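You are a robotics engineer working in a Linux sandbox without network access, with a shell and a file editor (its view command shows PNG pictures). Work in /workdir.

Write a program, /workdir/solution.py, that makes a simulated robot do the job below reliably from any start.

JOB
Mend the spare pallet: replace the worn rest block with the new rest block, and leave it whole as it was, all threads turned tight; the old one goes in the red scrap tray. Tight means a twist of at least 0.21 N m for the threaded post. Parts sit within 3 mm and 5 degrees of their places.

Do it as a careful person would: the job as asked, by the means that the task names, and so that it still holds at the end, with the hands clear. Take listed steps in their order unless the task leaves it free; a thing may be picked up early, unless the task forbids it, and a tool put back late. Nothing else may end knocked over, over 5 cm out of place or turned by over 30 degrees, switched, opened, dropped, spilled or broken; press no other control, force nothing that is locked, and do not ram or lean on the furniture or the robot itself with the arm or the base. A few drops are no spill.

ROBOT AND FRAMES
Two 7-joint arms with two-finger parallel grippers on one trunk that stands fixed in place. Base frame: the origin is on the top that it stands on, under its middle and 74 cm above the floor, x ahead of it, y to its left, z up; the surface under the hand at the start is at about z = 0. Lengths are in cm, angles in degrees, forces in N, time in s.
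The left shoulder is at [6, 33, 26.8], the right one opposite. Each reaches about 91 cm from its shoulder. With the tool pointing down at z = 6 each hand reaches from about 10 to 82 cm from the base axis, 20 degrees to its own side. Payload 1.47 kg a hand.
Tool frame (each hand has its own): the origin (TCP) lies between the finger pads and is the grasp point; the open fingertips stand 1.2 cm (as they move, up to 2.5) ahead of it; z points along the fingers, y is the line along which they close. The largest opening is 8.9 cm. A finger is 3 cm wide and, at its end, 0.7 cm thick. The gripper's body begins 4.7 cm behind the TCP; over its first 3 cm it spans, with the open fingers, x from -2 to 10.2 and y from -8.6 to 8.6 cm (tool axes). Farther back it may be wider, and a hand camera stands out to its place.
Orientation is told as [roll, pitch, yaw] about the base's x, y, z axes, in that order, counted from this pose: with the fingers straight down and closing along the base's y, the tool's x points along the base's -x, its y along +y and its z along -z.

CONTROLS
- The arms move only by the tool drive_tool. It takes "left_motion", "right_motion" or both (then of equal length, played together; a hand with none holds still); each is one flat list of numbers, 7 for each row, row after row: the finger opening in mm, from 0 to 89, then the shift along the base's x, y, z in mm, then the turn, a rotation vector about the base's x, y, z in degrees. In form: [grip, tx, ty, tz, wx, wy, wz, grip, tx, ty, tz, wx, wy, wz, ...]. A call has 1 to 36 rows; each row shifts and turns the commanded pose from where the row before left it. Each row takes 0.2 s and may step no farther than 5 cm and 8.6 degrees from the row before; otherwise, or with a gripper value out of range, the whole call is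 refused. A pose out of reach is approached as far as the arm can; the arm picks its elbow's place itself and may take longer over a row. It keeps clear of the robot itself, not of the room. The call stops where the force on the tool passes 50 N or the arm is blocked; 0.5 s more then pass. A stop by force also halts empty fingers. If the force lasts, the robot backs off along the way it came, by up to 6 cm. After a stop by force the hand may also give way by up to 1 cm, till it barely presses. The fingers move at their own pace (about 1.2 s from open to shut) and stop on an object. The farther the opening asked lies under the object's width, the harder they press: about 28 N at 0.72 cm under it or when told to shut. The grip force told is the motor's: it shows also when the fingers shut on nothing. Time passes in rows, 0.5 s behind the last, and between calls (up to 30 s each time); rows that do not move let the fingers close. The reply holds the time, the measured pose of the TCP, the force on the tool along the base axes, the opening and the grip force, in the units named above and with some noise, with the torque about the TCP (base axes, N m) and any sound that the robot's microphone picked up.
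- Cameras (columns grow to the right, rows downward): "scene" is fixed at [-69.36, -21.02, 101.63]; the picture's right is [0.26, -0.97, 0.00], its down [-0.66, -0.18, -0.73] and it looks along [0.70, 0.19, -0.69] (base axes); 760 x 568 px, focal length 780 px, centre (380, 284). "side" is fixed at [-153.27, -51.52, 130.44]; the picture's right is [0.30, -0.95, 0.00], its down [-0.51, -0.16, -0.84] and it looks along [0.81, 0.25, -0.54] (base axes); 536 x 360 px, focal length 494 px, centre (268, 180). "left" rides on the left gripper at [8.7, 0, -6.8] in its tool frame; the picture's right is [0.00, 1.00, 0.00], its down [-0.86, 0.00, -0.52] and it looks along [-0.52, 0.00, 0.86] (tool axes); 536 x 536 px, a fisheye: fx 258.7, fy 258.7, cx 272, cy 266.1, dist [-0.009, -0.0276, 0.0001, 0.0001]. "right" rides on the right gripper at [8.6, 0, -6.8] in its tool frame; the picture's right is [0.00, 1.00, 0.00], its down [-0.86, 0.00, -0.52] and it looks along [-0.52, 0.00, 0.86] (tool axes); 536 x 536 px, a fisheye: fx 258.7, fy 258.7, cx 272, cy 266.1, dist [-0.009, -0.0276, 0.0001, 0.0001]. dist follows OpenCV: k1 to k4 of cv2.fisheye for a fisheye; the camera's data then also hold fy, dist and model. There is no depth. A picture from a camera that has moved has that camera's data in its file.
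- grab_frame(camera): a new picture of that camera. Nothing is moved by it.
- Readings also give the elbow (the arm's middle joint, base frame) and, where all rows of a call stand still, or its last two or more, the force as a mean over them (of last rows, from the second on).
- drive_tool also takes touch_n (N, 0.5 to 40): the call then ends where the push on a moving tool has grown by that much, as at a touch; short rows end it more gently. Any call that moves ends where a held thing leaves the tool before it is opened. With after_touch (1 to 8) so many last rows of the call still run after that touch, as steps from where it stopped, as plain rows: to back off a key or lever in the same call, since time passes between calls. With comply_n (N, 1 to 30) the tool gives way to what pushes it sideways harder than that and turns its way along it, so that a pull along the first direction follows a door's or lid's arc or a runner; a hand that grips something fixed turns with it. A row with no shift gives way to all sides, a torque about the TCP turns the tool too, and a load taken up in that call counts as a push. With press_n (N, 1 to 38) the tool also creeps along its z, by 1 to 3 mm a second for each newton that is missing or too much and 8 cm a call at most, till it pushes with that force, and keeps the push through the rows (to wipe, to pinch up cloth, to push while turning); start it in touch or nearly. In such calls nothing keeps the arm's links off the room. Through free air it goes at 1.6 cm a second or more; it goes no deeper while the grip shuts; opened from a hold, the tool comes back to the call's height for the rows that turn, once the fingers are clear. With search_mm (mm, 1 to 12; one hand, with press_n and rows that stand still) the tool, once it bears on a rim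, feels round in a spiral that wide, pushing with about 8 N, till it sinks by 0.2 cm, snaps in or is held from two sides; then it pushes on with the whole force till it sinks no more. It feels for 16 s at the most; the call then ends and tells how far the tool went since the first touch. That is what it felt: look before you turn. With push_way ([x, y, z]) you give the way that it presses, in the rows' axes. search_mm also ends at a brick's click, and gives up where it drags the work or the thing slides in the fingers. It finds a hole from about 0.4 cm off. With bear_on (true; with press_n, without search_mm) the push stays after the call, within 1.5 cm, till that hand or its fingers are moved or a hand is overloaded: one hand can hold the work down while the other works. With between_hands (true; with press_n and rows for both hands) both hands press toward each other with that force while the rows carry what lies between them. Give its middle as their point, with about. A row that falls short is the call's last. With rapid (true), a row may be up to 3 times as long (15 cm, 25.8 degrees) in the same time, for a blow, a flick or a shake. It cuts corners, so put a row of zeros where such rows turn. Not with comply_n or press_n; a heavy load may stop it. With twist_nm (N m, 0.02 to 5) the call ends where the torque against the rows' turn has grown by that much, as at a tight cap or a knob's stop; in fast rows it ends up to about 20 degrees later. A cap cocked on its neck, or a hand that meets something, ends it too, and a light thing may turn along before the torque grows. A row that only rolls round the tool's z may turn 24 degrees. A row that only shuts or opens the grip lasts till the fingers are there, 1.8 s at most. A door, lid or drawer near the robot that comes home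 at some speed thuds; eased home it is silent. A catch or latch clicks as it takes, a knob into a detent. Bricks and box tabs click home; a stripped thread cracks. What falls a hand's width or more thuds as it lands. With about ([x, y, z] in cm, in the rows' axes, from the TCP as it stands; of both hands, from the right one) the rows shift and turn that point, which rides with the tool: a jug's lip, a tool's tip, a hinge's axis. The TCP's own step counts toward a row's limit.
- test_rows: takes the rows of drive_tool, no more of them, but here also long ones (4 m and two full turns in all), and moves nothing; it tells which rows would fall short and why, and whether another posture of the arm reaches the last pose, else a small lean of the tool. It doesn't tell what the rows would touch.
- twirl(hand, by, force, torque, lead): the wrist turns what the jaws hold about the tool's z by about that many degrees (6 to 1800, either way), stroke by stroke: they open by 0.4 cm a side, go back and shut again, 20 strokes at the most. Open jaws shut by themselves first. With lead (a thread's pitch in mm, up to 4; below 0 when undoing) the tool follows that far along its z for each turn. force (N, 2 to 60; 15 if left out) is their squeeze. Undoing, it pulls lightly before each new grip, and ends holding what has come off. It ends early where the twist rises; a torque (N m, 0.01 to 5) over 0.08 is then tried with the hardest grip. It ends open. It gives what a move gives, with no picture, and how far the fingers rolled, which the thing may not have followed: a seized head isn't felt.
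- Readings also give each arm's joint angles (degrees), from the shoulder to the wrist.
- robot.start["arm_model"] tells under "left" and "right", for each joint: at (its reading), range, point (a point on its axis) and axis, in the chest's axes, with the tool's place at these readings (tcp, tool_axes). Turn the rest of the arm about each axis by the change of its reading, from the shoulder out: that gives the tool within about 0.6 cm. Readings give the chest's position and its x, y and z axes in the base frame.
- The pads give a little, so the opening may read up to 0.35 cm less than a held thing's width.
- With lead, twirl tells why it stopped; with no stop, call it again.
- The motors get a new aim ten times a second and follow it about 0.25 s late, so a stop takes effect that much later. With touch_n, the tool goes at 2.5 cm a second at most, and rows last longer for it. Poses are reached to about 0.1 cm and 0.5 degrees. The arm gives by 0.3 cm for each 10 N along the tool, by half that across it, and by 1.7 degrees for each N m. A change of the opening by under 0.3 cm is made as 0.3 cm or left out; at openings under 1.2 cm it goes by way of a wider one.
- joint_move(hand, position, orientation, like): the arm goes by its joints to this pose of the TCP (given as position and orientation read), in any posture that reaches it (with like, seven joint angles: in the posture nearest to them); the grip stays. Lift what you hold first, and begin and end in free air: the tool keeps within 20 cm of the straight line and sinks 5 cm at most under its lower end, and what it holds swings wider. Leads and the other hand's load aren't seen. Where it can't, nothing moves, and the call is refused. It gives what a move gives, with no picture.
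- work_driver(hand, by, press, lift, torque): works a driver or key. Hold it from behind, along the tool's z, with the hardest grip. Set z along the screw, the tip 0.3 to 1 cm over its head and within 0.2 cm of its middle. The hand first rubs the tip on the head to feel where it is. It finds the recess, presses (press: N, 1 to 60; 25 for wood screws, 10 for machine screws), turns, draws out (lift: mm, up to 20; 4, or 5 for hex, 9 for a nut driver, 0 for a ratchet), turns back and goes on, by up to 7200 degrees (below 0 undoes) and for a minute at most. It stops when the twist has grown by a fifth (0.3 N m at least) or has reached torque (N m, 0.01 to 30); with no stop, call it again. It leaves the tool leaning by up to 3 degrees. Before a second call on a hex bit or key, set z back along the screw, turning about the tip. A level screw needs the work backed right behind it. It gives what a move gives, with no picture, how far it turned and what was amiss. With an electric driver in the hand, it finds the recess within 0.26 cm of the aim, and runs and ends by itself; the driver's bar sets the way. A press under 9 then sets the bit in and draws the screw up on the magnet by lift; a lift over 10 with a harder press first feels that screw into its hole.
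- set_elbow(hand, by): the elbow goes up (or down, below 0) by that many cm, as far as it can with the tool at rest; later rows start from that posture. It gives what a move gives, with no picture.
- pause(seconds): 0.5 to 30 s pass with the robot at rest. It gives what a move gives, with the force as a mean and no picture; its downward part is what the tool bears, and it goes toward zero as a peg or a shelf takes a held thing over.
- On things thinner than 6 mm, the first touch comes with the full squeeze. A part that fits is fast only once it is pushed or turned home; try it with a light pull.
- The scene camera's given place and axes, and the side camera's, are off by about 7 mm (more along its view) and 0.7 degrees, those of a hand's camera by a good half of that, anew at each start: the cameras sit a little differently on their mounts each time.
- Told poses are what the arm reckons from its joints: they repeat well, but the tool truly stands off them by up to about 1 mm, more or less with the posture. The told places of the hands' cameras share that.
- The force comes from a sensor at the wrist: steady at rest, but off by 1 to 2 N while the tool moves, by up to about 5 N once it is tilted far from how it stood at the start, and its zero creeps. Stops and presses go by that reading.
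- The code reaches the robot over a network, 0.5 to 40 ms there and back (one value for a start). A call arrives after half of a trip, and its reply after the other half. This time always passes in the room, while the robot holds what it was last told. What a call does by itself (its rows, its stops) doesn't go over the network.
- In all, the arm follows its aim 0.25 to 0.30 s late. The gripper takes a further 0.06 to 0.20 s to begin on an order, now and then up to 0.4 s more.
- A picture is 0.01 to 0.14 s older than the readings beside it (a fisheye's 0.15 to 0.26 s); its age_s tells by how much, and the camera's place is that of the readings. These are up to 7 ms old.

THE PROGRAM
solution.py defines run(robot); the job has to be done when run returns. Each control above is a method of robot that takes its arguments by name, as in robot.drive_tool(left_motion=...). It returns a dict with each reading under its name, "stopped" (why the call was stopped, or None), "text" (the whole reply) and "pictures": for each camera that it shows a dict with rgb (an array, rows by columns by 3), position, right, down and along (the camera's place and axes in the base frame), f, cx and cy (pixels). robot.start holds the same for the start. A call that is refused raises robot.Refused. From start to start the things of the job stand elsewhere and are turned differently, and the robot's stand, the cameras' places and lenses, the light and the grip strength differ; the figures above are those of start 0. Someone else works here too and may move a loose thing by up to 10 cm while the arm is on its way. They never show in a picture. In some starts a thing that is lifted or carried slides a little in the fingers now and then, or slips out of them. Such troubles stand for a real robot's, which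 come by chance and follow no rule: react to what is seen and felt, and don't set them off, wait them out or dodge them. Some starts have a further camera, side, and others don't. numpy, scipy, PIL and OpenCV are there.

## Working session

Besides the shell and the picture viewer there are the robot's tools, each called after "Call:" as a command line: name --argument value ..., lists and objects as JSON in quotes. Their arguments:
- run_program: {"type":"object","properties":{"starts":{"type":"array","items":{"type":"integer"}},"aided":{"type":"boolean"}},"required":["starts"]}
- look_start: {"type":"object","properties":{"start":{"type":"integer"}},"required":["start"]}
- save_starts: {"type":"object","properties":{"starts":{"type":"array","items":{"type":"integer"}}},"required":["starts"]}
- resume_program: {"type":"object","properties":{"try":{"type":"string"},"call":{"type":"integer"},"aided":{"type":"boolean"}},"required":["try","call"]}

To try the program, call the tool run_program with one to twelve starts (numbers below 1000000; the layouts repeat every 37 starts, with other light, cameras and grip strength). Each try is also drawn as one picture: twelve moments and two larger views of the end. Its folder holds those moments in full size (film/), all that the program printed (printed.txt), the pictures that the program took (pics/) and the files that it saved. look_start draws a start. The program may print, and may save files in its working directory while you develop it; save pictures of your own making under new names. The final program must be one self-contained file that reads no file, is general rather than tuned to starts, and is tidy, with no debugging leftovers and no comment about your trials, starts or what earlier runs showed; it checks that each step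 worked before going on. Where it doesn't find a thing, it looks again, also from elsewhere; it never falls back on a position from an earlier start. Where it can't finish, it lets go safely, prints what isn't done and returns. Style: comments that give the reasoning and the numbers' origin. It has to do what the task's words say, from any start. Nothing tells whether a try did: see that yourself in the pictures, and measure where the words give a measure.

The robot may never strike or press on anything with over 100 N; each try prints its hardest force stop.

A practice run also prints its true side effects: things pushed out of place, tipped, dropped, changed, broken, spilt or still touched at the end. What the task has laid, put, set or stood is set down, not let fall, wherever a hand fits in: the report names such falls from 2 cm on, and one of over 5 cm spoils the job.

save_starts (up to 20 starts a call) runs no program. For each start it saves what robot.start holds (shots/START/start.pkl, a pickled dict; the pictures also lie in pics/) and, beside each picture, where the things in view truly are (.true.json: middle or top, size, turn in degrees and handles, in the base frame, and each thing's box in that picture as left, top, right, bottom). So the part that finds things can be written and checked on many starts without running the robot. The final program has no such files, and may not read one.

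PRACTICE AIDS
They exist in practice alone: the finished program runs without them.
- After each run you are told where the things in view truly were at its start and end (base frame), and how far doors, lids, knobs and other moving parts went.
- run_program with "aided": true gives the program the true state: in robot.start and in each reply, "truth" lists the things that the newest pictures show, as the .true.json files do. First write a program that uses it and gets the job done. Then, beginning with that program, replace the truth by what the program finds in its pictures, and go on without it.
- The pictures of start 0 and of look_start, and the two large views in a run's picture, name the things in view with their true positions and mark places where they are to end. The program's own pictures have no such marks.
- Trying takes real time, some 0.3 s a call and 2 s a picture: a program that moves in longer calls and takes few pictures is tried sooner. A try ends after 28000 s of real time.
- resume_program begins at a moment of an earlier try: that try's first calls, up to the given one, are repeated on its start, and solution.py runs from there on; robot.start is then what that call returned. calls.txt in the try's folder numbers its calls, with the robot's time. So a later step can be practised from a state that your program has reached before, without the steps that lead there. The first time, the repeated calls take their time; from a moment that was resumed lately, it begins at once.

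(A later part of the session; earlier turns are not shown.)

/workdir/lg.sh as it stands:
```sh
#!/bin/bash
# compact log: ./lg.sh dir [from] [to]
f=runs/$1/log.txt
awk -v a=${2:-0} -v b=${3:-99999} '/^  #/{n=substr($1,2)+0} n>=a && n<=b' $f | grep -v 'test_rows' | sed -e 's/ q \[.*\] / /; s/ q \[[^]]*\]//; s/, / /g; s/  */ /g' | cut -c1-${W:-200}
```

```bash
cd /workdir; cat src/d_arm.py; cat src/z_dev.py
```

```text
# ---------------------------------------------------------------- moving

DOWN = np.diag([-1.0, 1.0, -1.0])     # the tool's axes at orientation [0, 0, 0]
MAX_TWIST = 135   # either side of the hand's natural yaw; beyond it the elbow swings wide


class Arm:
    """One arm, driven by absolute poses of its tool."""

    def __init__(self, robot, side):
        self.robot, self.side, self.reply = robot, side, robot.start
        self.shoulder = np.array([6.0, 33.0 if side == "left" else -33.0, 0])
        self.aim, self.opening = self.pose, self.read("gripper_width")
        self.load = None      # the width of what it holds

    def read(self, name):
        return np.array(self.reply[f"{self.side}_{name}"], float)

    @property
    def pose(self):
        axes = Rotation.from_euler("xyz", self.read("orientation"), degrees=True).as_matrix()
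        return frame(self.read("position"), axes @ DOWN)

    def holds(self):
        # A firm grip reads 22 to 29 N, fingers with nothing between them none.
        return (self.load is not None and self.read("gripper_force") > 10
                and abs(self.read("gripper_width") - self.load) < 0.4)

    def misses(self, goal, distance, degrees):
        return norm((self.pose - goal)[:3, 3]) > distance or norm(turn_between(self.pose, goal)) > degrees

    def rows(self, poses):
        rows = []
        for before, pose in zip([self.aim] + poses, poses):
            rows += [np.clip(self.opening * 10, 0, 89), *(pose - before)[:3, 3] * 10, *turn_between(before, pose)]
        return [float(value) for value in rows]

    def play(self, poses, **guards):
        """Go through the poses. Tells whether one of the guards stopped the arm."""
        stopped = None
        while poses and not stopped:
            now, poses = poses[:36], poses[36:]
            try:
                self.reply = self.robot.drive_tool(**{self.side + "_motion": self.rows(now)}, **guards)
            except self.robot.Refused as refusal:
                raise Trouble(f"the move was refused ({refusal})") from None
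            stopped = self.reply["stopped"]
            # The next rows start where the last ones aimed, unless the arm did not get there.
            strayed = stopped or "press_n" in guards
            short = not strayed and self.misses(now[-1], 1, 4)
            self.aim = self.pose if strayed or short else now[-1]
            if self.load is not None and not self.holds():
                raise Trouble("it slipped out of the fingers")
            if short:
                raise Trouble("the arm fell short")
        if stopped and (not guards or self.load is not None and "blocked" in stopped):
            raise Trouble("the arm was stopped: " + stopped)
        return bool(stopped)

    def line(self, goal, step=2.5, rest=0, **guards):
        start = self.aim
        shift, rotation = (goal - start)[:3, 3], turn_between(start, goal)
        count = int(max(norm(shift) / step, norm(rotation) / 8)) + 1
        poses = [shifted(spun(start, turn(rotation, share)), shift * share)
                 for share in np.arange(1, count + 1) / count]
        return self.play(poses + [goal] * rest, **guards)

    def rest(self, rows=3, **guards):
        return self.play([self.aim] * rows, **guards)

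    def force(self):
        """The force on the tool, as a mean if the last rows were at rest."""
        return self.read("mean force" if f"{self.side}_mean force" in self.reply else "force")

    def open(self, opening):
        self.opening, self.load = min(opening, 8.9), None
        self.rest(1)

    def grip(self, width):
        """Squeeze fully (that takes 0.72 cm under the width), but no farther, so
        that fingers that lose their load do not sweep it aside."""
        self.opening = width - 1.0
        self.rest(3)
        self.load = width
        if not self.holds():
            self.load = None
            raise Trouble("the fingers did not close on it")

    def roll(self, degrees, rise=0.0):
        """Poses that turn the tool about the upright through its TCP."""
        count = int(abs(degrees) / 23.5) + 1      # such rows may turn 24 degrees
        return [shifted(spun(self.aim, turn(UP, degrees * share)), UP * rise * share)
                for share in np.arange(1, count + 1) / count]

    def settle(self, goal, point):
        """Bring the tool to the goal more exactly than the 0.1 cm and 0.5 degrees
        of a plain move, judged at a point in its frame. Friction in the joints
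        leaves the same error after the same approach, so each try comes from above."""
        aim = goal
        self.line(shifted(aim, UP * 0.8))
        for attempt in range(3):
            self.play([shifted(aim, UP * 0.8)] * (2 * bool(attempt)) + [shifted(aim, UP * 0.4), aim, aim])
            miss = placed(goal, point) - placed(self.pose, point)
            if norm(miss[:2]) < 0.04 and norm(turn_between(self.pose, goal)) < 0.45:
                break
            aim = goal @ inverse(self.pose) @ aim

    def polar(self, pose):
        """Bearing and distance from the shoulder, height, twist and lean of a pose.
        At twist 0 the camera is on the far side, and joint 7 mid-range."""
        out = pose[:3, 3] - self.shoulder
        back = -pose[:3, 2]
        lean = unit(np.cross(UP, back)) * np.degrees(np.arccos(np.clip(back[2], -1, 1)))
        twist = wrap(bearing(turn(lean, -1) @ pose[:3, 0]) - bearing(out))
        return np.array([bearing(out), norm(out[:2]), out[2], twist, *(turn(UP, -bearing(out)) @ lean)[:2]])

    def unpolar(self, way, distance, height, twist, *lean):
        axes = turn(UP, way) @ turn([*lean, 0], 1) @ turn(UP, twist + 180) @ DOWN
        return frame(self.shoulder + heading(way) * distance + UP * height, axes)

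    def upright(self, point, twist=0):
        """The tool straight down at a point."""
        out = point - self.shoulder
        return self.unpolar(bearing(out), norm(out[:2]), out[2], twist, 0, 0)

    def swing(self, *corners):
        """Closely spaced poses through polar corners. Going round the shoulder like
        this keeps the elbow up and the wrist unwound."""
        poses = [self.unpolar(*corners[0])]
        for start, goal in zip(corners, corners[1:]):
            # Fine enough that no point of the hand jumps more than about 2 cm.
            count = int(np.max(np.abs(goal - start) / [3, 2, 3, 10, 5, 5])) + 1
            poses += [self.unpolar(*values) for values in np.linspace(start, goal, count + 1)[1:]]
        return poses

    def follow(self, poses, step):
        """Go along closely spaced poses in rows of the given length, and come to rest."""
        poses = [self.aim] + poses
        time = np.cumsum([0] + [max(norm((b - a)[:3, 3]) / step, norm(turn_between(a, b)) / 8.2) + 1e-6
                                for a, b in zip(poses, poses[1:])])
        rows = []
        for moment in np.linspace(0, time[-1], int(time[-1]) + 2)[1:]:
            index = np.searchsorted(time, moment - 1e-9) - 1
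            before, after = poses[index:index + 2]
            share = (moment - time[index]) / (time[index + 1] - time[index])
            rows.append(shifted(spun(before, turn(turn_between(before, after), share)),
                                (after - before)[:3, 3] * share))
        self.play(rows + [poses[-1]] * 2)
        if self.misses(self.aim, 0.25, 0.8):      # more than friction leaves: the aim was reckoned wrongly
            self.aim = self.pose
        self.raise_elbow()

    def raise_elbow(self, aside=12):
        """As the hand turns, the elbow drifts aside: toward the room, and in the end
        into postures that the arm cannot get out of."""
        out = unit((self.aim[:3, 3] - self.shoulder) * [1, 1, 0])
        if abs(np.cross(out, self.read("elbow") - self.shoulder)[2]) > aside:
            with suppress(self.robot.Refused):
                self.reply = self.robot.set_elbow(hand=self.side, by=30)

    def passes_upright(self, start, goal):
        """Whether the upper arm passes the upright between two poses of the tool, 35
        to 45 cm out. Unless the elbow is then in line, the shoulder flips round,
        and near the arm's column a flipped one lets the elbow sink to the table."""
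        near, far = sorted(self.polar(pose)[1] for pose in (start, goal))
        return near < 45 and far > 35 and far - near > 4

    def flipped(self):
        return abs(self.read("joint angles")[2]) > 90

    def unwind(self):
        """Go back to the plain posture if shoulder or wrist has flipped over or is
        near the end of its range: that leaves no room for a full stroke."""
        joints = self.read("joint angles")
        if self.flipped() or abs(joints[4]) > 90 or joints[5] < 0 or abs(joints[6]) > 170:
            self.rise()
            with suppress(Trouble):
                self.line(self.upright(self.aim[:3, 3], self.polar(self.aim)[3]))
            ahead = self.shoulder + X * 28 + UP * 42
            with suppress(self.robot.Refused):
                self.reply = self.robot.joint_move(hand=self.side, position=ahead.tolist(), orientation=[0, 0, 180],
                                                   like=[0, -40, 0, 120, 0, 100, 0])
                self.aim = self.pose

    def rise(self):
        """Straight up, to where the hand is over everything on the table."""
        self.line(shifted(self.aim, UP * max(36 - self.aim[2, 3], 0)), step=4)

    def withdraw(self):
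        """Feel the way back out of a tight place. An arm that is then too folded to
        go straight up rights the hand and stretches as it goes."""
        self.line(self.aim @ frame(-UP * 6), step=0.5, touch_n=15)
        self.raise_elbow()
        if not self.reaches([shifted(self.aim, UP * 10)]):
            now = self.polar(self.aim)
            for out in (0, 6, -6):
                route = self.swing(now, np.r_[now[:4] + [0, out, 10, 0], 0, 0])[1:]
                if self.reaches(route):
                    self.play(route, touch_n=8)
                    return

    def park(self):
        """Out of the other arm's way. A wall may stand close by, so the hand first
        draws in along its own arm, and then feels its way round to straight ahead."""
        self.rise()
        now = self.polar(self.aim)
        drawn = np.r_[now[0], min(now[1], 23), now[2:]]
        self.follow(self.swing(now, drawn), 4)
        if self.play(self.swing(drawn, np.r_[0, drawn[1:]])[1:], touch_n=8):
            touched = self.polar(self.aim)
            self.play(self.swing(touched, touched + [np.sign(now[0]) * 10, 0, 0, 0, 0, 0])[1:])

    def reaches(self, *routes):
        """Whether the arm can go along these routes in turn. A call takes 36 rows."""
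        poses = []
        for route in routes:
            picks = np.unique(np.linspace(0, len(route) - 1, 17).round().astype(int))
            poses += [route[index] for index in picks]
        try:
            return "short" not in self.robot.test_rows(**{self.side + "_motion": self.rows(poses)})["text"]
        except self.robot.Refused:
            return False


# ---- practice logging
import pickle, time, traceback
_log = open("log.txt", "w")
np.set_printoptions(suppress=True, linewidth=250, precision=2)
def LOG(*a): print(*a, file=_log, flush=True)
class _Proxy:
    def __init__(s, r): s.r = r; s.start = r.start; s.Refused = r.Refused; s.n = 0; s.job = None; s.truth = []
    def __getattr__(s, name):
        def call(**k):
            r = getattr(s.r, name)(**k); s.n += 1
            if r.get('truth'): s.truth = r['truth']
            if name == 'drive_tool':
                h = 'left' if 'left_motion' in k else 'right'
                LOG(f"  #{s.n} t{r['t']} n{len(k[h+'_motion'])//7}", *[f"{a}={b}" for a, b in k.items() if 'motion' not in a], r[h+'_position'], r[h+'_orientation'], 'F', r.get(h+'_mean force', r[h+'_force']), 'T', r[h+'_wrist_torque'][2], 'w', r[h+'_gripper_width'], r[h+'_gripper_force'], 'q', [round(q) for q in r[h+'_joint angles']], 'e', [round(q) for q in r[h+'_elbow']], ('STOP ' + r['stopped'][11:90]) if r['stopped'] else '', *[l for l in r['text'].split('\n') if l.startswith(('heard', 'the '))])
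            elif name == 'grab_frame':
                LOG(f"  #{s.n} picture")
                p = dict(r['pictures'][k['camera']]); p['rgb'] = cv2.imencode('.png', p['rgb'])[1]
                pickle.dump(dict(p=p, tool=s.job.arm.pose, w=s.job.arm.read('gripper_width'), mount=s.job.mount.copy(), truth=r.get('truth'), pallet=s.job.pallet, parts=[(q.name, q.pose, q.in_hand) for q in s.job.parts]), open(f'p{s.n:03d}.pkl', 'wb'))
            elif name in ('set_elbow', 'joint_move'):
                h = k['hand']; LOG(f"  #{s.n} {'ELBOW' if name == 'set_elbow' else 'JOINT'} t{r['t']}", r[h+'_position'], r[h+'_orientation'], 'q', [round(q) for q in r[h+'_joint angles']], 'e', r[h+'_elbow'], r['stopped'], r['text'][:100].replace('\n', ' '))
            else: LOG(f"  #{s.n} {name}", r['text'][:230])
            return r
        return call
def _truth(s): return ' '.join(f"{t['name'][:4]}{t['centre']}y{t['yaw']}t{t['tilt']}" for t in s.truth if 'centre' in t and any(k in t['name'] for k in ('block','threaded','keeper')))
def _fmt(v):
    if isinstance(v, Part): return f"<{v.name} {_fmt(v.pose)}{' LOST' if v.lost else ''}{' hand ' + _fmt(v.in_hand) if v.in_hand is not None else ''}>"
    if isinstance(v, Grip): return f"<grip w{v.width:.1f} {v.tool[:3,3]} lean{180-tilt(v.tool):.0f} c{v.cost:.1f}>"
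    if isinstance(v, np.ndarray) and v.shape == (4, 4): return f"{v[:3,3]}y{bearing(v[:3,0]):.1f}t{tilt(v):.1f}"
    if isinstance(v, (list, tuple)): return '(' + ' '.join(_fmt(x) for x in v[:5]) + ')'
    if isinstance(v, View): return 'view'
    if isinstance(v, (float, np.floating)): return f'{v:.2f}'
    return '' if callable(v) or isinstance(v, Shape) else str(v)
def _wrap(owner, name, before=True):
    f = getattr(owner, name) if owner else globals()[name]
    def g(*a, **k):
        args = a[1:] if owner else a
        if before: LOG('>', name, *map(_fmt, args))
        t = time.process_time()
        try: r = f(*a, **k)
        except (Trouble, GiveUp) as e: LOG('!!', name, e); raise
        if name == 'recover': LOG('TRUTH', _fmt(args[0].middle), _truth(a[0].robot))
        if name == 'inspect': LOG('INSPECT', *[_fmt(q) for q in a[0].parts])
        LOG('<', name, *[_fmt(x) for x in args if isinstance(x, Part)], '=', _fmt(r), ('pallet ' + _fmt(a[0].pallet)) if name in ('check_pallet', 'survey') else '', f'cpu{time.process_time()-t:.1f}' if time.process_time() - t > 1 else '')
        return r
    if owner: setattr(owner, name, g)
    else: globals()[name] = g
for _n in 'attempt survey drag recover find_bore take fit_on set_down release let_go unscrew run_in tighten creep'.split(): _wrap(Job, _n)
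for _n in 'choose confirm sight_load check_pallet discover inspect'.split(): _wrap(Job, _n, False)
for _n in ('search', 'fit_pallet'): _wrap(None, _n, False)
_ti = Trouble.__init__
def _ti2(self, *a): LOG('TROUBLE', *a); _ti(self, *a)
Trouble.__init__ = _ti2
_init = Job.__init__
def _init2(self, robot): _init(self, robot); robot.job = self
Job.__init__ = _init2
_run = run
def run(robot):
    p = _Proxy(robot)
    try: _run(p)
    except Exception: LOG(traceback.format_exc()); raise
    finally:
        j = p.job
        if getattr(j, 'bare', None) is not None: pickle.dump(dict(bare=j.bare, other=j.other, mount=j.mount), open('room.pkl', 'wb'))

_follow = Arm.follow
def _f2(self, *a):
    _follow(self, *a); LOG('drift', (self.pose - self.aim)[:3, 3], turn_between(self.aim, self.pose))
Arm.follow = _f2
```

```bash
cd /workdir; grep -n "TROUBLE" runs/038_start126/log.txt runs/038_start122/log.txt runs/038_start129/log.txt; W=170 ./lg.sh 038_start126 | grep -n -B32 -m1 "TROUBLE"
```

```text
runs/038_start126/log.txt:81:TROUBLE it is stuck
runs/038_start126/log.txt:137:TROUBLE it is stuck
runs/038_start126/log.txt:197:TROUBLE it is stuck
runs/038_start126/log.txt:256:TROUBLE it is stuck
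runs/038_start126/log.txt:316:TROUBLE it is stuck
runs/038_start122/log.txt:88:TROUBLE it is stuck
runs/038_start122/log.txt:146:TROUBLE it is stuck
runs/038_start122/log.txt:316:TROUBLE it slipped out of the fingers
runs/038_start129/log.txt:166:TROUBLE it is stuck
41- #30 t36.5 n5 [31.26 26.53 23.3] [-0.3 0.0 35.7] F [0.38 0.15 -0.55] T 0.0 w 5.18 0.1 
42-drift [-0.02 -0. 0. ] [-0.24 -0.17 0.05]
43- #31 picture
44-< fit_pallet = [27.02 22.35 2.4 ]y-135.1t0.0 
45-< check_pallet = None pallet [27.03 22.3 2.4 ]y-135.1t0.0 
46-< confirm <post [31.28 26.59 4.6 ]y-135.1t0.0> = 0.06 
47- #32 t37.3 n1 [31.22 26.61 21.32] [-0.2 0.0 35.7] F [0.3 0.0 -0.4] T 0.0 w 5.18 0.0 
48- #33 t40.5 n13 touch_n=5 [31.28 26.61 16.37] [-0.2 0.0 35.7] F [0.37 0.41 -0.31] T 0.0 w 5.18 0.0 
49- #34 picture
50-< confirm <post [31.35 26.64 4.6 ]y-135.1t0.0> = 0.09 
51- #35 picture
52- #36 t41.5 n1 [31.28 26.6 16.39] [-0.3 0.0 35.7] F [0.28 0.43 -0.29] T 0.0 w 5.18 0.1 
53- #37 t42.2 n1 [31.25 26.6 17.29] [-0.3 0.0 35.7] F [0.2 -0.1 -0.4] T 0.0 w 5.18 0.0 
54- #38 t43.4 n3 [31.26 26.58 16.45] [-0.2 0.0 35.7] F [0.3 -0.3 -0.1] T 0.01 w 5.18 0.0 
55- #39 t45.0 n5 [31.33 26.54 16.35] [0.1 0.2 35.8] F [0.0 -0.3 -0.5] T 0.0 w 5.18 0.0 
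56- #40 t46.5 n5 [31.22 26.48 16.39] [0.4 -0.2 35.3] F [0.5 -0.4 -0.6] T 0.01 w 5.18 0.0 
57- #41 t47.7 n1 [31.22 26.47 16.39] [0.4 -0.2 35.3] F [0.42 -0.3 -0.52] T 0.01 w 4.19 0.1 
58- #42 t49.0 n4 [31.22 26.47 16.39] [0.4 -0.2 35.3] F [0.41 -0.3 -0.49] T 0.01 w 4.19 0.0 
59- #43 t50.6 n3 [31.11 26.62 16.38] [0.6 -0.1 35.3] F [-1.66 3.42 1.14] T 0.02 w 2.91 23.8 
60- #44 t54.6 n17 [31.16 26.84 16.47] [0.2 0.2 -64.2] F [0.81 10.67 -4.9] T -0.01 w 2.91 23.6 
61- #45 t55.3 n1 [31.16 26.84 16.47] [0.1 0.2 -64.2] F [-2.1 11.8 2.2] T -0.01 w 2.91 24.3 
62- #46 t56.9 n1 [31.16 26.85 16.47] [0.1 0.2 -63.9] F [0.06 0.41 -0.35] T 0.0 w 4.16 0.1 
63- #47 t60.5 n15 [31.2 26.49 16.47] [-0.1 -0.1 35.6] F [0.07 0.16 -0.31] T 0.01 w 4.16 0.1 
64- #48 t62.2 n3 [31.12 26.6 16.49] [0.2 0.0 35.7] F [-1.57 3.17 1.16] T 0.0 w 2.94 25.8 
65- #49 t66.2 n17 [31.16 26.82 16.56] [0.1 0.4 -64.2] F [3.71 9.88 -7.91] T 0.02 w 2.94 25.8 
66- #50 t66.9 n1 [31.16 26.82 16.56] [0.1 0.4 -64.2] F [0.7 11.0 -0.8] T 0.01 w 2.94 25.0 
67- #51 t68.5 n1 [31.16 26.83 16.55] [0.1 0.4 -64.2] F [0.38 0.14 -0.82] T 0.0 w 4.16 0.1 
68- #52 t72.1 n15 [31.29 26.52 16.64] [0.1 -0.1 35.6] F [0.4 -0.03 -0.54] T 0.0 w 4.16 0.2 
69- #53 t73.8 n3 [31.13 26.61 16.69] [0.5 0.0 35.7] F [-2.9 4.65 1.83] T -0.01 w 2.91 25.1 
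70- #54 t77.8 n17 [31.16 26.81 16.75] [0.2 0.3 -64.1] F [0.88 9.74 -4.3] T 0.0 w 2.91 24.2 
71-< unscrew <post [31.27 26.57 5.05]y-135.1t0.0> = None 
72- #55 t78.9 n4 touch_n=12 [30.96 26.84 16.77] [-0.1 0.6 -63.7] F [-5.5 1.8 3.0] T -0.01 w 2.91 24.7 STOP row 3 (left hand): the force on the tool changed by as much as was
73:TROUBLE it is stuck
```

```bash
cd /workdir; W=190 ./lg.sh 038_start126 50 290 | grep -v -E "picture|fit_pallet|check_pallet|drift|search" | head -230
```

```text
 #50 t66.9 n1 [31.16 26.82 16.56] [0.1 0.4 -64.2] F [0.7 11.0 -0.8] T 0.01 w 2.94 25.0 
 #51 t68.5 n1 [31.16 26.83 16.55] [0.1 0.4 -64.2] F [0.38 0.14 -0.82] T 0.0 w 4.16 0.1 
 #52 t72.1 n15 [31.29 26.52 16.64] [0.1 -0.1 35.6] F [0.4 -0.03 -0.54] T 0.0 w 4.16 0.2 
 #53 t73.8 n3 [31.13 26.61 16.69] [0.5 0.0 35.7] F [-2.9 4.65 1.83] T -0.01 w 2.91 25.1 
 #54 t77.8 n17 [31.16 26.81 16.75] [0.2 0.3 -64.1] F [0.88 9.74 -4.3] T 0.0 w 2.91 24.2 
< unscrew <post [31.27 26.57 5.05]y-135.1t0.0> = None 
 #55 t78.9 n4 touch_n=12 [30.96 26.84 16.77] [-0.1 0.6 -63.7] F [-5.5 1.8 3.0] T -0.01 w 2.91 24.7 STOP row 3 (left hand): the force on the tool changed by as much as was asked; the c
TROUBLE it is stuck
!! take it is stuck
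> let_go
 #56 t80.5 n1 [30.95 26.84 16.77] [-0.1 0.6 -63.4] F [-0.18 0.22 -0.55] T 0.01 w 4.22 0.0 
 #57 t83.7 n13 touch_n=15 [31.12 26.85 22.79] [0.3 0.3 -64.2] F [-0.3 0.0 -1.0] T 0.0 w 4.22 0.1 
 #58 ELBOW t84.8 [31.14 26.85 22.76] [0.1 0.3 -64.2] left_force: [0.2 0
< let_go = None 
> recover <post [31.27 26.57 5.05]y-135.1t0.0 LOST>
 #61 t86.5 n5 [31.43 26.6 23.99] [0.2 -0.2 -84.6] F [-0.03 0.03 -0.49] T 0.0 w 4.22 0.0 
 #64 t90.4 n16 [31.42 26.57 23.99] [0.4 -0.2 165.2] F [0.15 0.04 -0.39] T 0.0 w 4.22 0.0 
 #67 t94.3 n16 [31.41 26.56 23.95] [0.2 0.0 55.5] F [-0.13 0.18 -0.54] T 0.01 w 4.22 0.0 
 #68 ELBOW t95.5 [31.41 26.56 23.91] [0.4 -0.1 55.4] left_force: [0.0 -
TRUTH [31.04 26.54 11.76] new [11.0 4.5 3.3]y48.0t0 keep[26.8 22.5 4.1]y-134.0t0 thre[31.0 26.7 11.8]y-73.0t0 thre[22.6 18.2 11.5]y-134.0t0 worn[26.8 22.5 5.7]y-135.0t0
< recover <post [31.04 26.54 4.91]y-180.0t0.0> = None cpu2.2
< choose <post [31.04 26.54 4.91]y-180.0t0.0> = (<grip w3.0 [ 0. 0. 11.7] lean0 c0.0> [43.03 40.3 0. ]y180.0t0.0) 
> take <post [31.04 26.54 4.91]y-180.0t0.0> <grip w3.0 [ 0. 0. 11.7] lean0 c0.0>
> unscrew <post [31.04 26.54 4.91]y-180.0t0.0> <grip w3.0 [ 0. 0. 11.7] lean0 c0.0>
 #72 t98.8 n1 [31.43 26.57 23.99] [0.3 -0.1 55.5] F [0.01 0.1 -0.22] T 0.0 w 5.15 0.1 
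 #74 t100.4 n5 [31.23 26.56 23.58] [0.2 -0.1 35.1] F [0.17 0.14 -0.53] T 0.01 w 5.15 0.0 
< confirm <post [31.04 26.56 4.91]y-180.0t0.0> = 0.02 
 #76 t101.3 n1 [31.16 26.55 21.56] [0.2 -0.1 35.2] F [0.1 0.1 0.0] T 0.0 w 5.15 0.0 
 #77 t104.5 n13 touch_n=5 [31.18 26.52 16.66] [0.2 -0.1 35.2] F [0.16 -0.36 -0.64] T 0.0 w 5.15 0.2 
< confirm <post [31.08 26.63 4.91]y-180.0t0.0> = 0.08 
 #80 t105.5 n1 [31.19 26.52 16.67] [0.2 -0.1 35.2] F [0.15 -0.4 -0.57] T 0.0 w 5.15 0.1 
 #81 t106.2 n1 [31.43 26.58 17.55] [0.2 -0.1 35.1] F [0.2 -0.3 -0.2] T 0.0 w 5.15 0.1 
 #82 t107.4 n3 [31.45 26.55 16.7] [0.2 -0.1 35.2] F [0.1 -0.1 -0.2] T 0.01 w 5.15 0.1 
 #83 t109.0 n5 [31.25 26.5 16.67] [0.3 -0.1 35.7] F [0.4 -0.2 -0.5] T 0.01 w 5.15 0.1 
 #84 t110.5 n5 [31.23 26.52 16.76] [-0.1 -0.1 35.6] F [0.1 -0.2 -0.3] T 0.01 w 5.15 0.0 
 #85 t111.7 n1 [31.23 26.52 16.76] [-0.1 -0.1 35.6] F [0.2 -0.16 -0.13] T 0.01 w 4.16 0.0 
 #86 t113.0 n4 [31.23 26.52 16.75] [-0.1 -0.1 35.1] F [0.12 -0.26 -0.07] T 0.01 w 4.16 0.1 
 #87 t114.8 n3 [31.11 26.77 16.77] [0.5 0.1 35.1] F [-5.91 5.55 4.13] T -0.04 w 2.94 25.7 
 #88 t118.8 n17 [31.06 26.66 16.87] [-0.5 0.2 -64.7] F [-5.28 0.86 -3.55] T 0.04 w 2.94 25.3 
< unscrew <post [31. 26.56 5.17]y-180.0t0.0> = None 
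 #89 t119.8 n3 touch_n=12 [31.06 26.66 16.87] [-0.6 0.3 -64.7] F [-1.9 0.3 -4.6] T 0.01 w 2.94 25.2 STOP row 3 (left hand): the force on the tool changed by as much as was asked; the c
TROUBLE it is stuck
!! take it is stuck
> let_go
 #90 t120.9 n1 [31.31 26.57 16.89] [-0.2 -0.1 -64.7] F [-1.85 0.09 -0.28] T 0.0 w 4.35 0.0 
 #91 t124.1 n13 touch_n=15 [31.45 26.58 22.83] [-0.2 -0.1 -64.7] F [0.2 0.1 -0.8] T 0.01 w 4.35 0.1 
 #92 ELBOW t125.3 [31.43 26.58 22.78] [-0.3 -0.1 -64.7] left_force: [0.0
< let_go = None 
> recover <post [31. 26.56 5.17]y-180.0t0.0 LOST>
 #95 t126.9 n5 [31.28 26.38 23.98] [0.4 -0.4 -84.6] F [0.08 -0.23 -0.62] T 0.0 w 4.35 0.0 
 #98 t130.8 n16 [30.98 26.58 23.94] [0.2 0.0 165.5] F [-0.03 -0.15 -0.19] T 0.01 w 4.35 0.0 
 #101 t134.7 n16 [30.99 26.56 23.95] [-0.1 0.0 55.7] F [0.03 -0.23 -0.64] T 0.01 w 4.35 0.1 
 #102 ELBOW t136.0 [31.0 26.56 23.93] [0.0 0.0 55.8] left_force: [0.1 -0
TRUTH [31.08 26.53 11.84] new [11.0 4.5 3.3]y48.0t0 keep[26.8 22.5 4.1]y-135.0t0 thre[31.0 26.7 11.9]y-172.0t0 thre[22.6 18.2 11.5]y-135.0t0 worn[26.8 22.5 5.7]y-135.0t0
< recover <post [31.08 26.53 4.99]y-180.0t0.0> = None cpu2.6
< choose <post [31.08 26.53 4.99]y-180.0t0.0> = (<grip w3.0 [ 0. 0. 11.7] lean0 c0.0> [43.03 40.3 0. ]y180.0t0.0) 
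> take <post [31.08 26.53 4.99]y-180.0t0.0> <grip w3.0 [ 0. 0. 11.7] lean0 c0.0>
> unscrew <post [31.08 26.53 4.99]y-180.0t0.0> <grip w3.0 [ 0. 0. 11.7] lean0 c0.0>
 #106 t139.5 n1 [31.0 26.56 23.94] [0.0 0.0 55.5] F [0.16 -0.23 -0.4] T 0.0 w 5.15 0.0 
 #108 t141.1 n5 [31.08 26.51 23.65] [-0.1 0.0 35.6] F [0.05 -0.01 -0.57] T 0.01 w 5.15 0.2 
< confirm <post [31.07 26.57 4.99]y-180.0t0.0> = 0.04 
 #110 t141.9 n1 [31.02 26.61 21.64] [0.0 0.1 35.6] F [-0.2 -0.3 -0.2] T 0.01 w 5.15 0.1 
 #111 t145.1 n13 touch_n=5 [31.06 26.62 16.74] [-0.1 0.0 35.6] F [0.1 0.12 -0.06] T 0.0 w 5.15 0.0 
< confirm <post [31.12 26.63 4.99]y-180.0t0.0> = 0.07 
 #114 t146.1 n1 [31.07 26.61 16.75] [-0.1 0.0 35.6] F [0.02 0.14 -0.04] T 0.0 w 5.15 0.0 
 #115 t146.8 n1 [31.25 26.49 17.64] [-0.1 0.0 35.6] F [0.1 -0.1 0.0] T 0.0 w 5.15 0.0 
 #116 t148.0 n3 [31.32 26.59 16.82] [-0.1 0.0 35.6] F [-0.1 -0.8 -0.5] T 0.0 w 5.15 0.0 
 #117 t149.6 n5 [31.25 26.49 16.76] [0.0 0.0 35.6] F [0.0 0.1 -0.7] T 0.0 w 5.15 0.2 
 #118 t151.1 n5 [31.3 26.58 16.81] [-0.1 0.0 35.6] F [0.0 -0.4 -0.4] T 0.0 w 5.15 0.1 
 #119 t152.3 n1 [31.3 26.58 16.81] [-0.1 0.0 35.6] F [0.04 -0.3 -0.22] T 0.0 w 4.16 0.1 
 #120 t154.6 n9 [31.33 26.53 16.8] [0.0 -0.1 165.4] F [-0.03 -0.18 -0.59] T 0.0 w 4.16 0.1 
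 #121 t156.4 n3 [31.35 26.63 16.78] [-0.2 -0.1 165.5] F [0.63 2.77 -0.11] T 0.0 w 2.94 25.2 
 #122 t158.2 n6 twist_nm=0.2 [30.78 26.51 16.74] [0.3 0.5 35.3] F [-15.7 0.8 6.7] T 0.07 w 2.94 25.1 
 #123 t159.7 n1 [30.76 26.52 16.74] [0.3 0.5 35.0] F [-0.12 -0.33 -0.13] T 0.0 w 4.16 0.1 
 #124 t161.1 n4 [30.76 26.52 16.74] [0.3 0.5 35.0] F [0.07 -0.41 -0.14] T 0.01 w 4.16 0.2 
 #125 t162.9 n3 [30.76 26.52 16.74] [0.3 0.5 35.1] F [0.05 -0.41 -0.03] T 0.0 w 2.94 24.9 
 #126 t166.8 n17 [30.93 26.98 16.84] [-0.2 0.9 -64.2] F [-8.82 12.07 -0.13] T -0.02 w 2.94 24.6 
< unscrew <post [31.02 26.56 5.14]y-180.0t0.0> = None 
 #127 t167.9 n3 touch_n=12 [30.92 26.99 16.84] [-0.2 0.9 -63.9] F [-0.3 0.2 -0.3] T 0.03 w 2.94 25.3 STOP row 3 (left hand): the force on the tool changed by as much as was asked; the c
TROUBLE it is stuck
!! take it is stuck
> let_go
 #128 t169.0 n1 [30.92 26.99 16.83] [-0.2 0.9 -64.0] F [0.05 -0.2 -0.19] T 0.0 w 4.35 0.0 
 #129 t172.0 n12 touch_n=15 [31.05 26.9 22.85] [-0.1 0.9 -64.0] F [0.0 -0.3 -0.2] T 0.0 w 4.35 0.1 
 #130 ELBOW t173.1 [31.03 26.89 22.8] [-0.2 0.9 -64.0] left_force: [0.2 
< let_go = None 
> recover <post [31.02 26.56 5.14]y-180.0t0.0 LOST>
 #133 t174.7 n5 [31.05 26.52 23.96] [0.0 0.3 -84.6] F [-0.02 -0.38 -0.51] T 0.0 w 4.35 0.1 
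 #136 t178.6 n16 [31.04 26.52 23.97] [0.2 0.2 165.5] F [-0.02 0.1 -0.36] T 0.0 w 4.35 0.0 
 #139 t182.5 n16 [31.06 26.48 23.97] [0.0 0.1 55.4] F [-0.12 0.28 -0.43] T 0.0 w 4.35 0.0 
 #140 ELBOW t183.8 [31.07 26.48 23.94] [0.0 0.1 55.4] left_force: [-0.1 
TRUTH [31.06 26.53 11.89] new [11.0 4.5 3.3]y48.0t0 keep[26.8 22.5 4.1]y-135.0t0 thre[31.0 26.7 11.9]y-41.0t0 thre[22.6 18.2 11.5]y-135.0t0 worn[26.8 22.5 5.7]y-135.0t0
< recover <post [31.06 26.53 5.04]y-180.0t0.0> = None cpu2.6
< choose <post [31.06 26.53 5.04]y-180.0t0.0> = (<grip w3.0 [ 0. 0. 11.7] lean0 c0.0> [43.03 40.3 0. ]y180.0t0.0) 
> take <post [31.06 26.53 5.04]y-180.0t0.0> <grip w3.0 [ 0. 0. 11.7] lean0 c0.0>
> unscrew <post [31.06 26.53 5.04]y-180.0t0.0> <grip w3.0 [ 0. 0. 11.7] lean0 c0.0>
 #144 t187.2 n1 [31.06 26.47 23.95] [0.0 0.1 55.4] F [-0.14 -0.28 -0.44] T 0.0 w 5.15 0.0 
 #146 t188.8 n5 [31.1 26.55 23.73] [-0.1 0.2 35.4] F [-0.36 -0.03 -0.29] T 0.01 w 5.15 0.0 
< confirm <post [31.07 26.56 5.04]y-180.0t0.0> = 0.03 
 #148 t189.7 n1 [31.11 26.5 21.73] [-0.1 0.2 35.4] F [-0.5 0.1 -0.3] T 0.01 w 5.15 0.1 
 #149 t192.8 n13 touch_n=5 [31.12 26.5 16.76] [-0.1 0.2 35.4] F [0.04 -0.3 -0.37] T 0.0 w 5.15 0.1 
< confirm <post [31.1 26.63 5.04]y-180.0t0.0> = 0.07 
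 #152 t193.8 n1 [31.13 26.49 16.77] [-0.1 0.2 35.4] F [-0.07 -0.22 -0.31] T 0.0 w 5.15 0.0 
 #153 t194.6 n1 [31.28 26.49 17.63] [-0.1 0.2 35.4] F [0.2 -0.1 -0.6] T 0.0 w 5.15 0.1 
 #154 t195.7 n3 [31.31 26.49 16.86] [-0.1 0.2 35.4] F [-0.2 0.0 -0.1] T 0.01 w 5.15 0.1 
 #155 t197.3 n5 [31.32 26.54 16.79] [0.2 -0.2 35.4] F [-0.2 0.0 -0.2] T 0.0 w 5.15 0.1 
 #156 t198.4 n1 [31.32 26.54 16.78] [0.2 -0.2 35.4] F [-0.14 0.08 -0.21] T 0.0 w 4.16 0.1 
 #157 t200.8 n9 [31.35 26.52 16.77] [0.1 -0.1 165.4] F [0.07 -0.1 -0.27] T 0.0 w 4.16 0.0 
 #158 t202.6 n3 [31.37 26.64 16.78] [-0.1 -0.1 165.4] F [0.56 2.38 0.09] T 0.0 w 2.91 24.9 
 #159 t204.3 n6 twist_nm=0.2 [30.77 26.49 16.74] [0.4 0.4 34.9] F [-16.8 1.4 7.5] T 0.05 w 2.91 24.8 
 #160 t206.3 n1 [30.75 26.5 16.73] [0.4 0.4 34.6] F [0.07 -0.28 -0.63] T 0.0 w 4.16 0.1 
 #161 t207.7 n4 [30.75 26.5 16.74] [0.4 0.4 34.6] F [0.16 -0.33 -0.69] T 0.01 w 4.16 0.1 
 #162 t209.2 n3 [30.75 26.5 16.74] [0.4 0.4 34.6] F [0.1 -0.21 -0.57] T 0.01 w 2.91 25.6 
 #163 t213.2 n17 [30.9 27.01 16.8] [0.0 0.7 -64.3] F [-8.77 14.47 -0.62] T -0.01 w 2.91 25.0 
< unscrew <post [31.04 26.57 5.1 ]y-180.0t0.0> = None 
 #164 t214.3 n4 touch_n=12 [30.89 27.02 16.8] [-0.1 0.7 -64.1] F [-0.2 0.0 -0.7] T 0.04 w 2.91 24.0 STOP row 3 (left hand): the force on the tool changed by as much as was asked; the c
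TROUBLE it is stuck
!! take it is stuck
> let_go
 #165 t215.5 n1 [30.89 27.01 16.8] [-0.1 0.7 -64.1] F [0.07 -0.09 -0.6] T 0.0 w 4.22 0.0 
 #166 t218.6 n13 touch_n=15 [30.87 27.03 22.84] [0.0 0.7 -64.1] F [0.0 -0.1 -0.8] T 0.0 w 4.22 0.0 
 #167 ELBOW t219.9 [30.89 27.03 22.81] [-0.1 0.7 -64.1] left_force: [0.3,
< let_go = None 
> recover <post [31.04 26.57 5.1 ]y-180.0t0.0 LOST>
 #170 t221.5 n5 [31.04 26.62 24.06] [0.1 0.0 -84.6] F [0.23 -0.01 -0.46] T 0.01 w 4.22 0.0 
 #173 t225.4 n16 [31.03 26.63 24.01] [0.1 0.0 165.4] F [0.1 0.01 -0.81] T 0.01 w 4.22 0.1 
 #176 t229.3 n16 [31.02 26.64 24.04] [-0.2 0.2 55.2] F [-0.09 -0.05 -0.6] T 0.01 w 4.22 0.1 
 #177 ELBOW t230.8 [31.02 26.58 23.97] [0.0 0.0 55.2] left_force: [-0.2 
TRUTH [31.07 26.51 11.93] new [11.0 4.5 3.3]y48.0t0 keep[26.8 22.5 4.1]y-135.0t0 thre[31.0 26.7 12.0]y89.0t0 thre[22.6 18.2 11.5]y-135.0t0 worn[26.8 22.5 5.7]y-135.0t0
< recover <post [31.07 26.51 5.08]y-135.1t0.0> = None cpu2.2
< choose <post [31.07 26.51 5.08]y-135.1t0.0> = (<grip w3.0 [ 0. 0. 11.7] lean0 c0.0> [43.03 40.3 0. ]y180.0t0.0) 
> take <post [31.07 26.51 5.08]y-135.1t0.0> <grip w3.0 [ 0. 0. 11.7] lean0 c0.0>
> unscrew <post [31.07 26.51 5.08]y-135.1t0.0> <grip w3.0 [ 0. 0. 11.7] lean0 c0.0>
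 #181 t234.0 n1 [31.02 26.59 24.0] [-0.1 0.1 55.3] F [0.01 0.06 -0.74] T 0.0 w 5.15 0.0 
 #183 t235.6 n5 [31.0 26.59 23.77] [-0.1 0.1 35.3] F [0.18 -0.27 -0.41] T 0.01 w 5.15 0.1 
< confirm <post [31.07 26.58 5.08]y-135.1t0.0> = 0.07 
 #185 t236.5 n1 [31.0 26.68 21.83] [-0.1 0.1 35.3] F [0.3 0.0 -0.4] T 0.01 w 5.15 0.1 
 #186 t239.6 n13 touch_n=5 [31.02 26.57 16.85] [-0.1 0.1 35.3] F [0.46 -0.16 -0.5] T 0.01 w 5.15 0.0 
< confirm <post [31.06 26.57 5.08]y-135.1t0.0> = 0.01 
 #189 t240.6 n1 [31.03 26.57 16.86] [-0.1 0.1 35.3] F [0.4 -0.08 -0.5] T 0.0 w 5.15 0.0 
 #190 t241.4 n1 [31.21 26.63 17.72] [-0.1 0.1 35.3] F [0.2 -0.1 -0.7] T 0.01 w 5.15 0.1 
 #191 t242.5 n3 [31.25 26.62 16.92] [-0.1 0.1 35.3] F [0.4 -0.1 -0.1] T 0.01 w 5.15 0.1 
 #192 t244.1 n5 [31.29 26.47 16.83] [0.2 -0.3 35.8] F [0.4 0.1 -0.5] T 0.01 w 5.15 0.1 
 #193 t245.7 n5 [31.25 26.58 16.9] [-0.1 0.1 35.8] F [0.2 -0.2 -0.2] T 0.01 w 5.15 0.0 
 #194 t246.6 n1 [31.25 26.58 16.9] [-0.1 0.1 35.8] F [0.23 -0.02 -0.35] T 0.0 w 4.16 0.1 
 #195 t249.0 n9 [31.28 26.55 16.88] [-0.2 0.0 165.3] F [0.57 -0.19 -0.36] T 0.01 w 4.16 0.1 
 #196 t250.7 n3 [31.3 26.62 16.89] [-0.3 0.1 165.3] F [0.92 1.72 -0.24] T 0.0 w 2.94 25.2 
 #197 t252.5 n6 twist_nm=0.2 [30.84 26.55 16.83] [0.3 0.7 35.2] F [-15.3 1.3 6.5] T 0.06 w 2.94 25.0 
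 #198 t254.1 n1 [30.83 26.56 16.82] [0.3 0.7 34.9] F [-0.19 -0.03 -0.35] T 0.0 w 4.16 0.1 
 #199 t255.4 n4 [30.82 26.56 16.83] [0.3 0.7 34.9] F [0.08 -0.19 -0.47] T 0.01 w 4.16 0.0 
 #200 t257.2 n3 [30.82 26.57 16.83] [0.3 0.7 34.9] F [-0.08 0.03 -0.35] T -0.01 w 2.94 25.5 
 #201 t261.1 n17 [30.93 26.95 16.92] [-0.1 0.7 -63.9] F [-6.64 10.05 -2.39] T -0.03 w 2.94 25.0 
< unscrew <post [31.03 26.55 5.22]y-135.1t0.0> = None 
 #202 t262.2 n3 touch_n=12 [30.93 26.96 16.92] [-0.2 0.7 -63.7] F [-0.7 0.0 -0.8] T 0.03 w 2.94 24.9 STOP row 3 (left hand): the force on the tool changed by as much as was asked; the c
TROUBLE it is stuck
!! take it is stuck
> let_go
 #203 t263.4 n1 [30.93 26.96 16.92] [-0.2 0.7 -63.7] F [-0.1 -0.22 -0.67] T 0.0 w 4.35 0.1 
 #204 t266.5 n13 touch_n=15 [30.91 26.93 22.92] [-0.2 0.6 -63.7] F [0.3 0.0 -0.6] T 0.0 w 4.35 0.2 
 #205 ELBOW t267.8 [30.92 26.92 22.91] [-0.2 0.7 -63.8] left_force: [0.5,
< let_go = None 
> recover <post [31.03 26.55 5.22]y-135.1t0.0 LOST>
 #208 t269.4 n5 [31.01 26.59 23.94] [0.0 0.2 -84.7] F [0.2 0.1 -0.29] T 0.0 w 4.35 0.1 
 #211 t273.3 n16 [31.03 26.61 23.97] [0.2 0.2 165.2] F [0.11 0.06 -0.58] T 0.0 w 4.35 0.0 
 #214 t277.2 n16 [31.03 26.62 23.99] [-0.1 0.0 55.5] F [-0.3 0.06 -0.28] T 0.0 w 4.35 0.1 
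 #215 ELBOW t278.5 [31.03 26.61 23.97] [-0.1 -0.1 55.5] left_force: [-0.1
TRUTH [31.09 26.53 11.9 ] new [11.0 4.5 3.3]y48.0t0 keep[26.8 22.5 4.1]y-135.0t0 thre[31.1 26.7 12.0]y-140.0t0 thre[22.6 18.2 11.5]y-135.0t0 worn[26.8 22.5 5.7]y-135.0t0
< recover <post [31.09 26.53 5.05]y-135.1t0.0> = None cpu2.0
< choose <post [31.09 26.53 5.05]y-135.1t0.0> = (<grip w3.0 [ 0. 0. 11.7] lean0 c0.0> [43.03 40.3 0. ]y180.0t0.0) 
> take <post [31.09 26.53 5.05]y-135.1t0.0> <grip w3.0 [ 0. 0. 11.7] lean0 c0.0>
> unscrew <post [31.09 26.53 5.05]y-135.1t0.0> <grip w3.0 [ 0. 0. 11.7] lean0 c0.0>
 #219 t281.4 n1 [31.03 26.61 23.98] [-0.1 -0.1 55.3] F [0.16 -0.14 -0.61] T 0.01 w 5.15 0.1 
 #221 t283.0 n5 [31.03 26.61 23.72] [-0.1 -0.1 35.5] F [0.33 -0.18 -0.72] T 0.01 w 5.15 0.0 
< confirm <post [31.12 26.58 5.05]y-135.1t0.0> = 0.06 
 #223 t283.8 n1 [31.01 26.64 21.76] [-0.1 -0.1 35.5] F [0.2 -0.3 -0.6] T 0.01 w 5.15 0.2 
 #224 t287.0 n13 touch_n=5 [31.05 26.62 16.77] [-0.1 -0.1 35.5] F [0.63 -0.57 -0.52] T 0.01 w 5.15 0.0 
< confirm <post [31.19 26.64 5.05]y-135.1t0.0> = 0.09 
 #227 t287.9 n1 [31.06 26.62 16.78] [-0.1 -0.1 35.5] F [0.57 -0.52 -0.47] T 0.01 w 5.15 0.1 
 #228 t288.7 n1 [31.19 26.52 17.72] [-0.1 -0.1 35.5] F [0.4 -0.7 -0.9] T 0.0 w 5.15 0.1 
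 #229 t289.8 n3 [31.23 26.54 16.89] [-0.1 -0.1 35.5] F [0.1 -0.1 -0.5] T 0.0 w 5.15 0.0 
 #230 t291.4 n5 [31.31 26.5 16.95] [0.3 0.2 35.5] F [0.0 -0.7 -0.5] T 0.0 w 5.15 0.1 
 #231 t293.0 n5 [31.28 26.52 16.9] [-0.1 -0.1 35.6] F [0.0 -0.4 -0.3] T 0.0 w 5.15 0.1 
 #232 t294.1 n1 [31.27 26.55 16.89] [-0.1 -0.1 35.6] F [0.07 -0.24 -0.22] T 0.01 w 4.16 0.0 
 #233 t296.5 n9 [31.29 26.57 16.88] [0.0 -0.3 165.4] F [0.37 -0.34 -0.82] T 0.01 w 4.16 0.1 
 #234 t298.0 n3 [31.32 26.63 16.88] [-0.1 -0.3 165.4] F [0.77 1.58 -0.71] T 0.01 w 2.94 25.2 
 #235 t299.8 n6 twist_nm=0.2 [30.83 26.54 16.85] [0.2 0.2 35.1] F [-13.7 0.0 5.9] T 0.06 w 2.94 24.9 
 #236 t301.4 n1 [30.82 26.54 16.84] [0.2 0.2 35.0] F [0.25 -0.23 -0.47] T 0.0 w 4.16 0.0 
 #237 t302.7 n4 [30.82 26.54 16.84] [0.2 0.2 35.0] F [0.46 -0.48 -0.49] T 0.0 w 4.16 0.0 
 #238 t304.5 n3 [30.81 26.55 16.85] [0.2 0.2 35.0] F [0.37 -0.3 -0.37] T 0.0 w 2.94 25.0 
 #239 t308.5 n17 [31.23 26.62 17.16] [-0.3 -0.1 -64.6] F [-1.18 1.21 -2.5] T 0.0 w 2.94 24.9 
< unscrew <post [31.05 26.54 5.46]y-135.1t0.0> = None 
 #240 t309.6 n3 touch_n=12 [31.24 26.61 18.39] [-0.2 -0.2 -64.6] F [0.4 -0.4 -2.1] T 0.0 w 2.94 25.1 
< take <post [31.05 26.54 5.46]y-135.1t0.0 hand [ 0.03 -0.14 11.7 ]y-109.5t179.7> = None 
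> set_down <post [31.05 26.54 5.46]y-135.1t0.0 hand [ 0.03 -0.14 11.7 ]y-109.5t179.7> [43.03 40.3 0. ]y180.0t0.0
 #241 ELBOW t310.8 [31.23 26.62 18.36] [-0.3 -0.2 -64.6] left_force: [0.5
 #243 t315.6 n21 [43.18 40.28 13.22] [-0.2 -0.2 -109.9] F [0.13 -0.53 -1.77] T 0.01 w 2.94 24.8 
< sight_load <post [31.05 26.54 5.46]y-135.1t0.0 hand [-0.09 0.11 11.57]y-109.5t179.6> = view 
 #245 t316.7 n1 [43.01 40.46 13.13] [-0.2 -0.2 -109.8] F [0.5 -0.6 -1.6] T 0.01 w 2.94 24.7 
 #246 t318.6 n11 touch_n=3 [43.03 40.48 11.77] [-0.2 -0.2 -109.9] F [0.1 -0.1 -0.2] T 0.01 w 2.94 25.6 STOP row 7 (left hand): the force on the tool changed by as much as was asked; the c
> release <post [31.05 26.54 5.46]y-135.1t0.0 hand [-0.09 0.11 11.57]y-109.5t179.6> 0.00
 #247 t319.8 n1 [43.02 40.48 11.77] [-0.3 -0.2 -109.9] F [0.51 -0.28 -0.54] T 0.01 w 4.35 0.1 
 #248 t321.9 n8 [43.03 40.47 20.78] [-0.2 -0.2 -109.9] F [0.17 -0.79 -0.42] T 0.0 w 4.35 0.1 
< confirm <post [43.01 40.42 0. ]y179.6t0.0> = 0.10 
< release <post [43.01 40.42 0. ]y179.6t0.0> = None 
< set_down <post [43.01 40.42 0. ]y179.6t0.0> = None 
< attempt <post [43.01 40.42 0. ]y179.6t0.0> = None cpu15.4
> attempt take post 2 off <post [22.78 18.06 4.6 ]y-135.1t0.0>
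< choose <post [22.78 18.06 4.6 ]y-135.1t0.0> = (<grip w3.0 [ 0. 0. 11.7] lean0 c0.0> [43.03 9.3 0. ]y150.0t0.0) 
> take <post [22.78 18.06 4.6 ]y-135.1t0.0> <grip w3.0 [ 0. 0. 11.7] lean0 c0.0>
> unscrew <post [22.78 18.06 4.6 ]y-135.1t0.0> <grip w3.0 [ 0. 0. 11.7] lean0 c0.0>
 #252 t323.2 n1 [43.03 40.47 20.77] [-0.3 -0.2 -109.9] F [0.39 -0.87 -0.67] T 0.01 w 5.15 0.1 
 #254 t331.1 n36 [22.74 18.01 23.22] [-0.1 -0.1 8.5] F [0.55 -0.33 -0.39] T 0.01 w 5.15 0.0 
 #255 ELBOW t332.4 [22.75 18.0 23.21] [-0.1 -0.1 8.6] left_force: [0.6 -
< confirm <post [22.69 18.03 4.6 ]y-135.1t0.0> = 0.10 
 #257 t333.2 n1 [22.67 18.03 21.24] [0.0 0.0 8.1] F [0.8 -0.6 -0.5] T 0.02 w 5.15 0.0 
 #258 t336.4 n13 touch_n=5 [22.63 17.99 16.27] [0.0 0.0 8.1] F [0.57 -0.15 -0.5] T 0.02 w 5.15 0.1 
< confirm <post [22.77 18.04 4.6 ]y-135.1t0.0> = 0.09 
 #261 t337.3 n1 [22.64 17.99 16.27] [0.0 0.0 8.1] F [0.49 -0.03 -0.57] T 0.01 w 5.15 0.1 
 #262 t338.1 n1 [22.7 18.01 17.15] [0.0 0.0 8.6] F [0.0 -0.5 -0.6] T 0.01 w 5.15 0.0 
 #263 t339.3 n3 [22.67 18.03 16.3] [0.0 0.0 8.6] F [0.5 -0.1 -0.3] T 0.01 w 5.15 0.0 
 #264 t340.8 n5 [22.85 18.08 16.42] [0.1 0.1 8.1] F [0.9 -0.6 0.1] T 0.02 w 5.15 0.0 
 #265 t342.4 n5 [22.78 18.07 16.31] [-0.1 -0.1 8.6] F [0.5 -0.3 -0.6] T 0.01 w 5.15 0.1 
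 #266 t343.3 n1 [22.78 18.08 16.3] [-0.1 -0.1 8.6] F [0.38 -0.34 -0.62] T 0.01 w 4.16 0.1 
 #267 t344.7 n4 [22.78 18.07 16.31] [-0.1 -0.1 8.6] F [0.36 -0.35 -0.57] T 0.02 w 4.16 0.0 
 #268 t346.5 n3 [22.77 18.17 16.34] [0.2 0.0 8.6] F [0.5 2.97 0.72] T 0.01 w 2.94 25.0 
 #269 t350.4 n17 [22.64 18.03 16.41] [-0.3 -0.3 -91.3] F [-1.97 -4.38 -9.82] T 0.03 w 2.94 25.0 
 #270 t351.2 n1 [22.64 18.03 16.4] [-0.3 -0.2 -91.3] F [-2.9 -2.0 -3.2] T 0.04 w 2.94 25.4 
 #271 t352.3 n1 [22.78 18.05 16.46] [-0.3 -0.2 -91.3] F [-0.89 -0.81 -1.23] T 0.01 w 4.16 0.0 
 #272 t355.9 n15 [22.78 18.07 16.48] [0.1 -0.1 8.6] F [0.39 -0.19 -0.67] T 0.01 w 4.16 0.0 
 #273 t357.7 n3 [22.78 18.19 16.52] [0.1 0.0 8.6] F [0.53 2.88 0.66] T 0.01 w 2.91 24.5 
```

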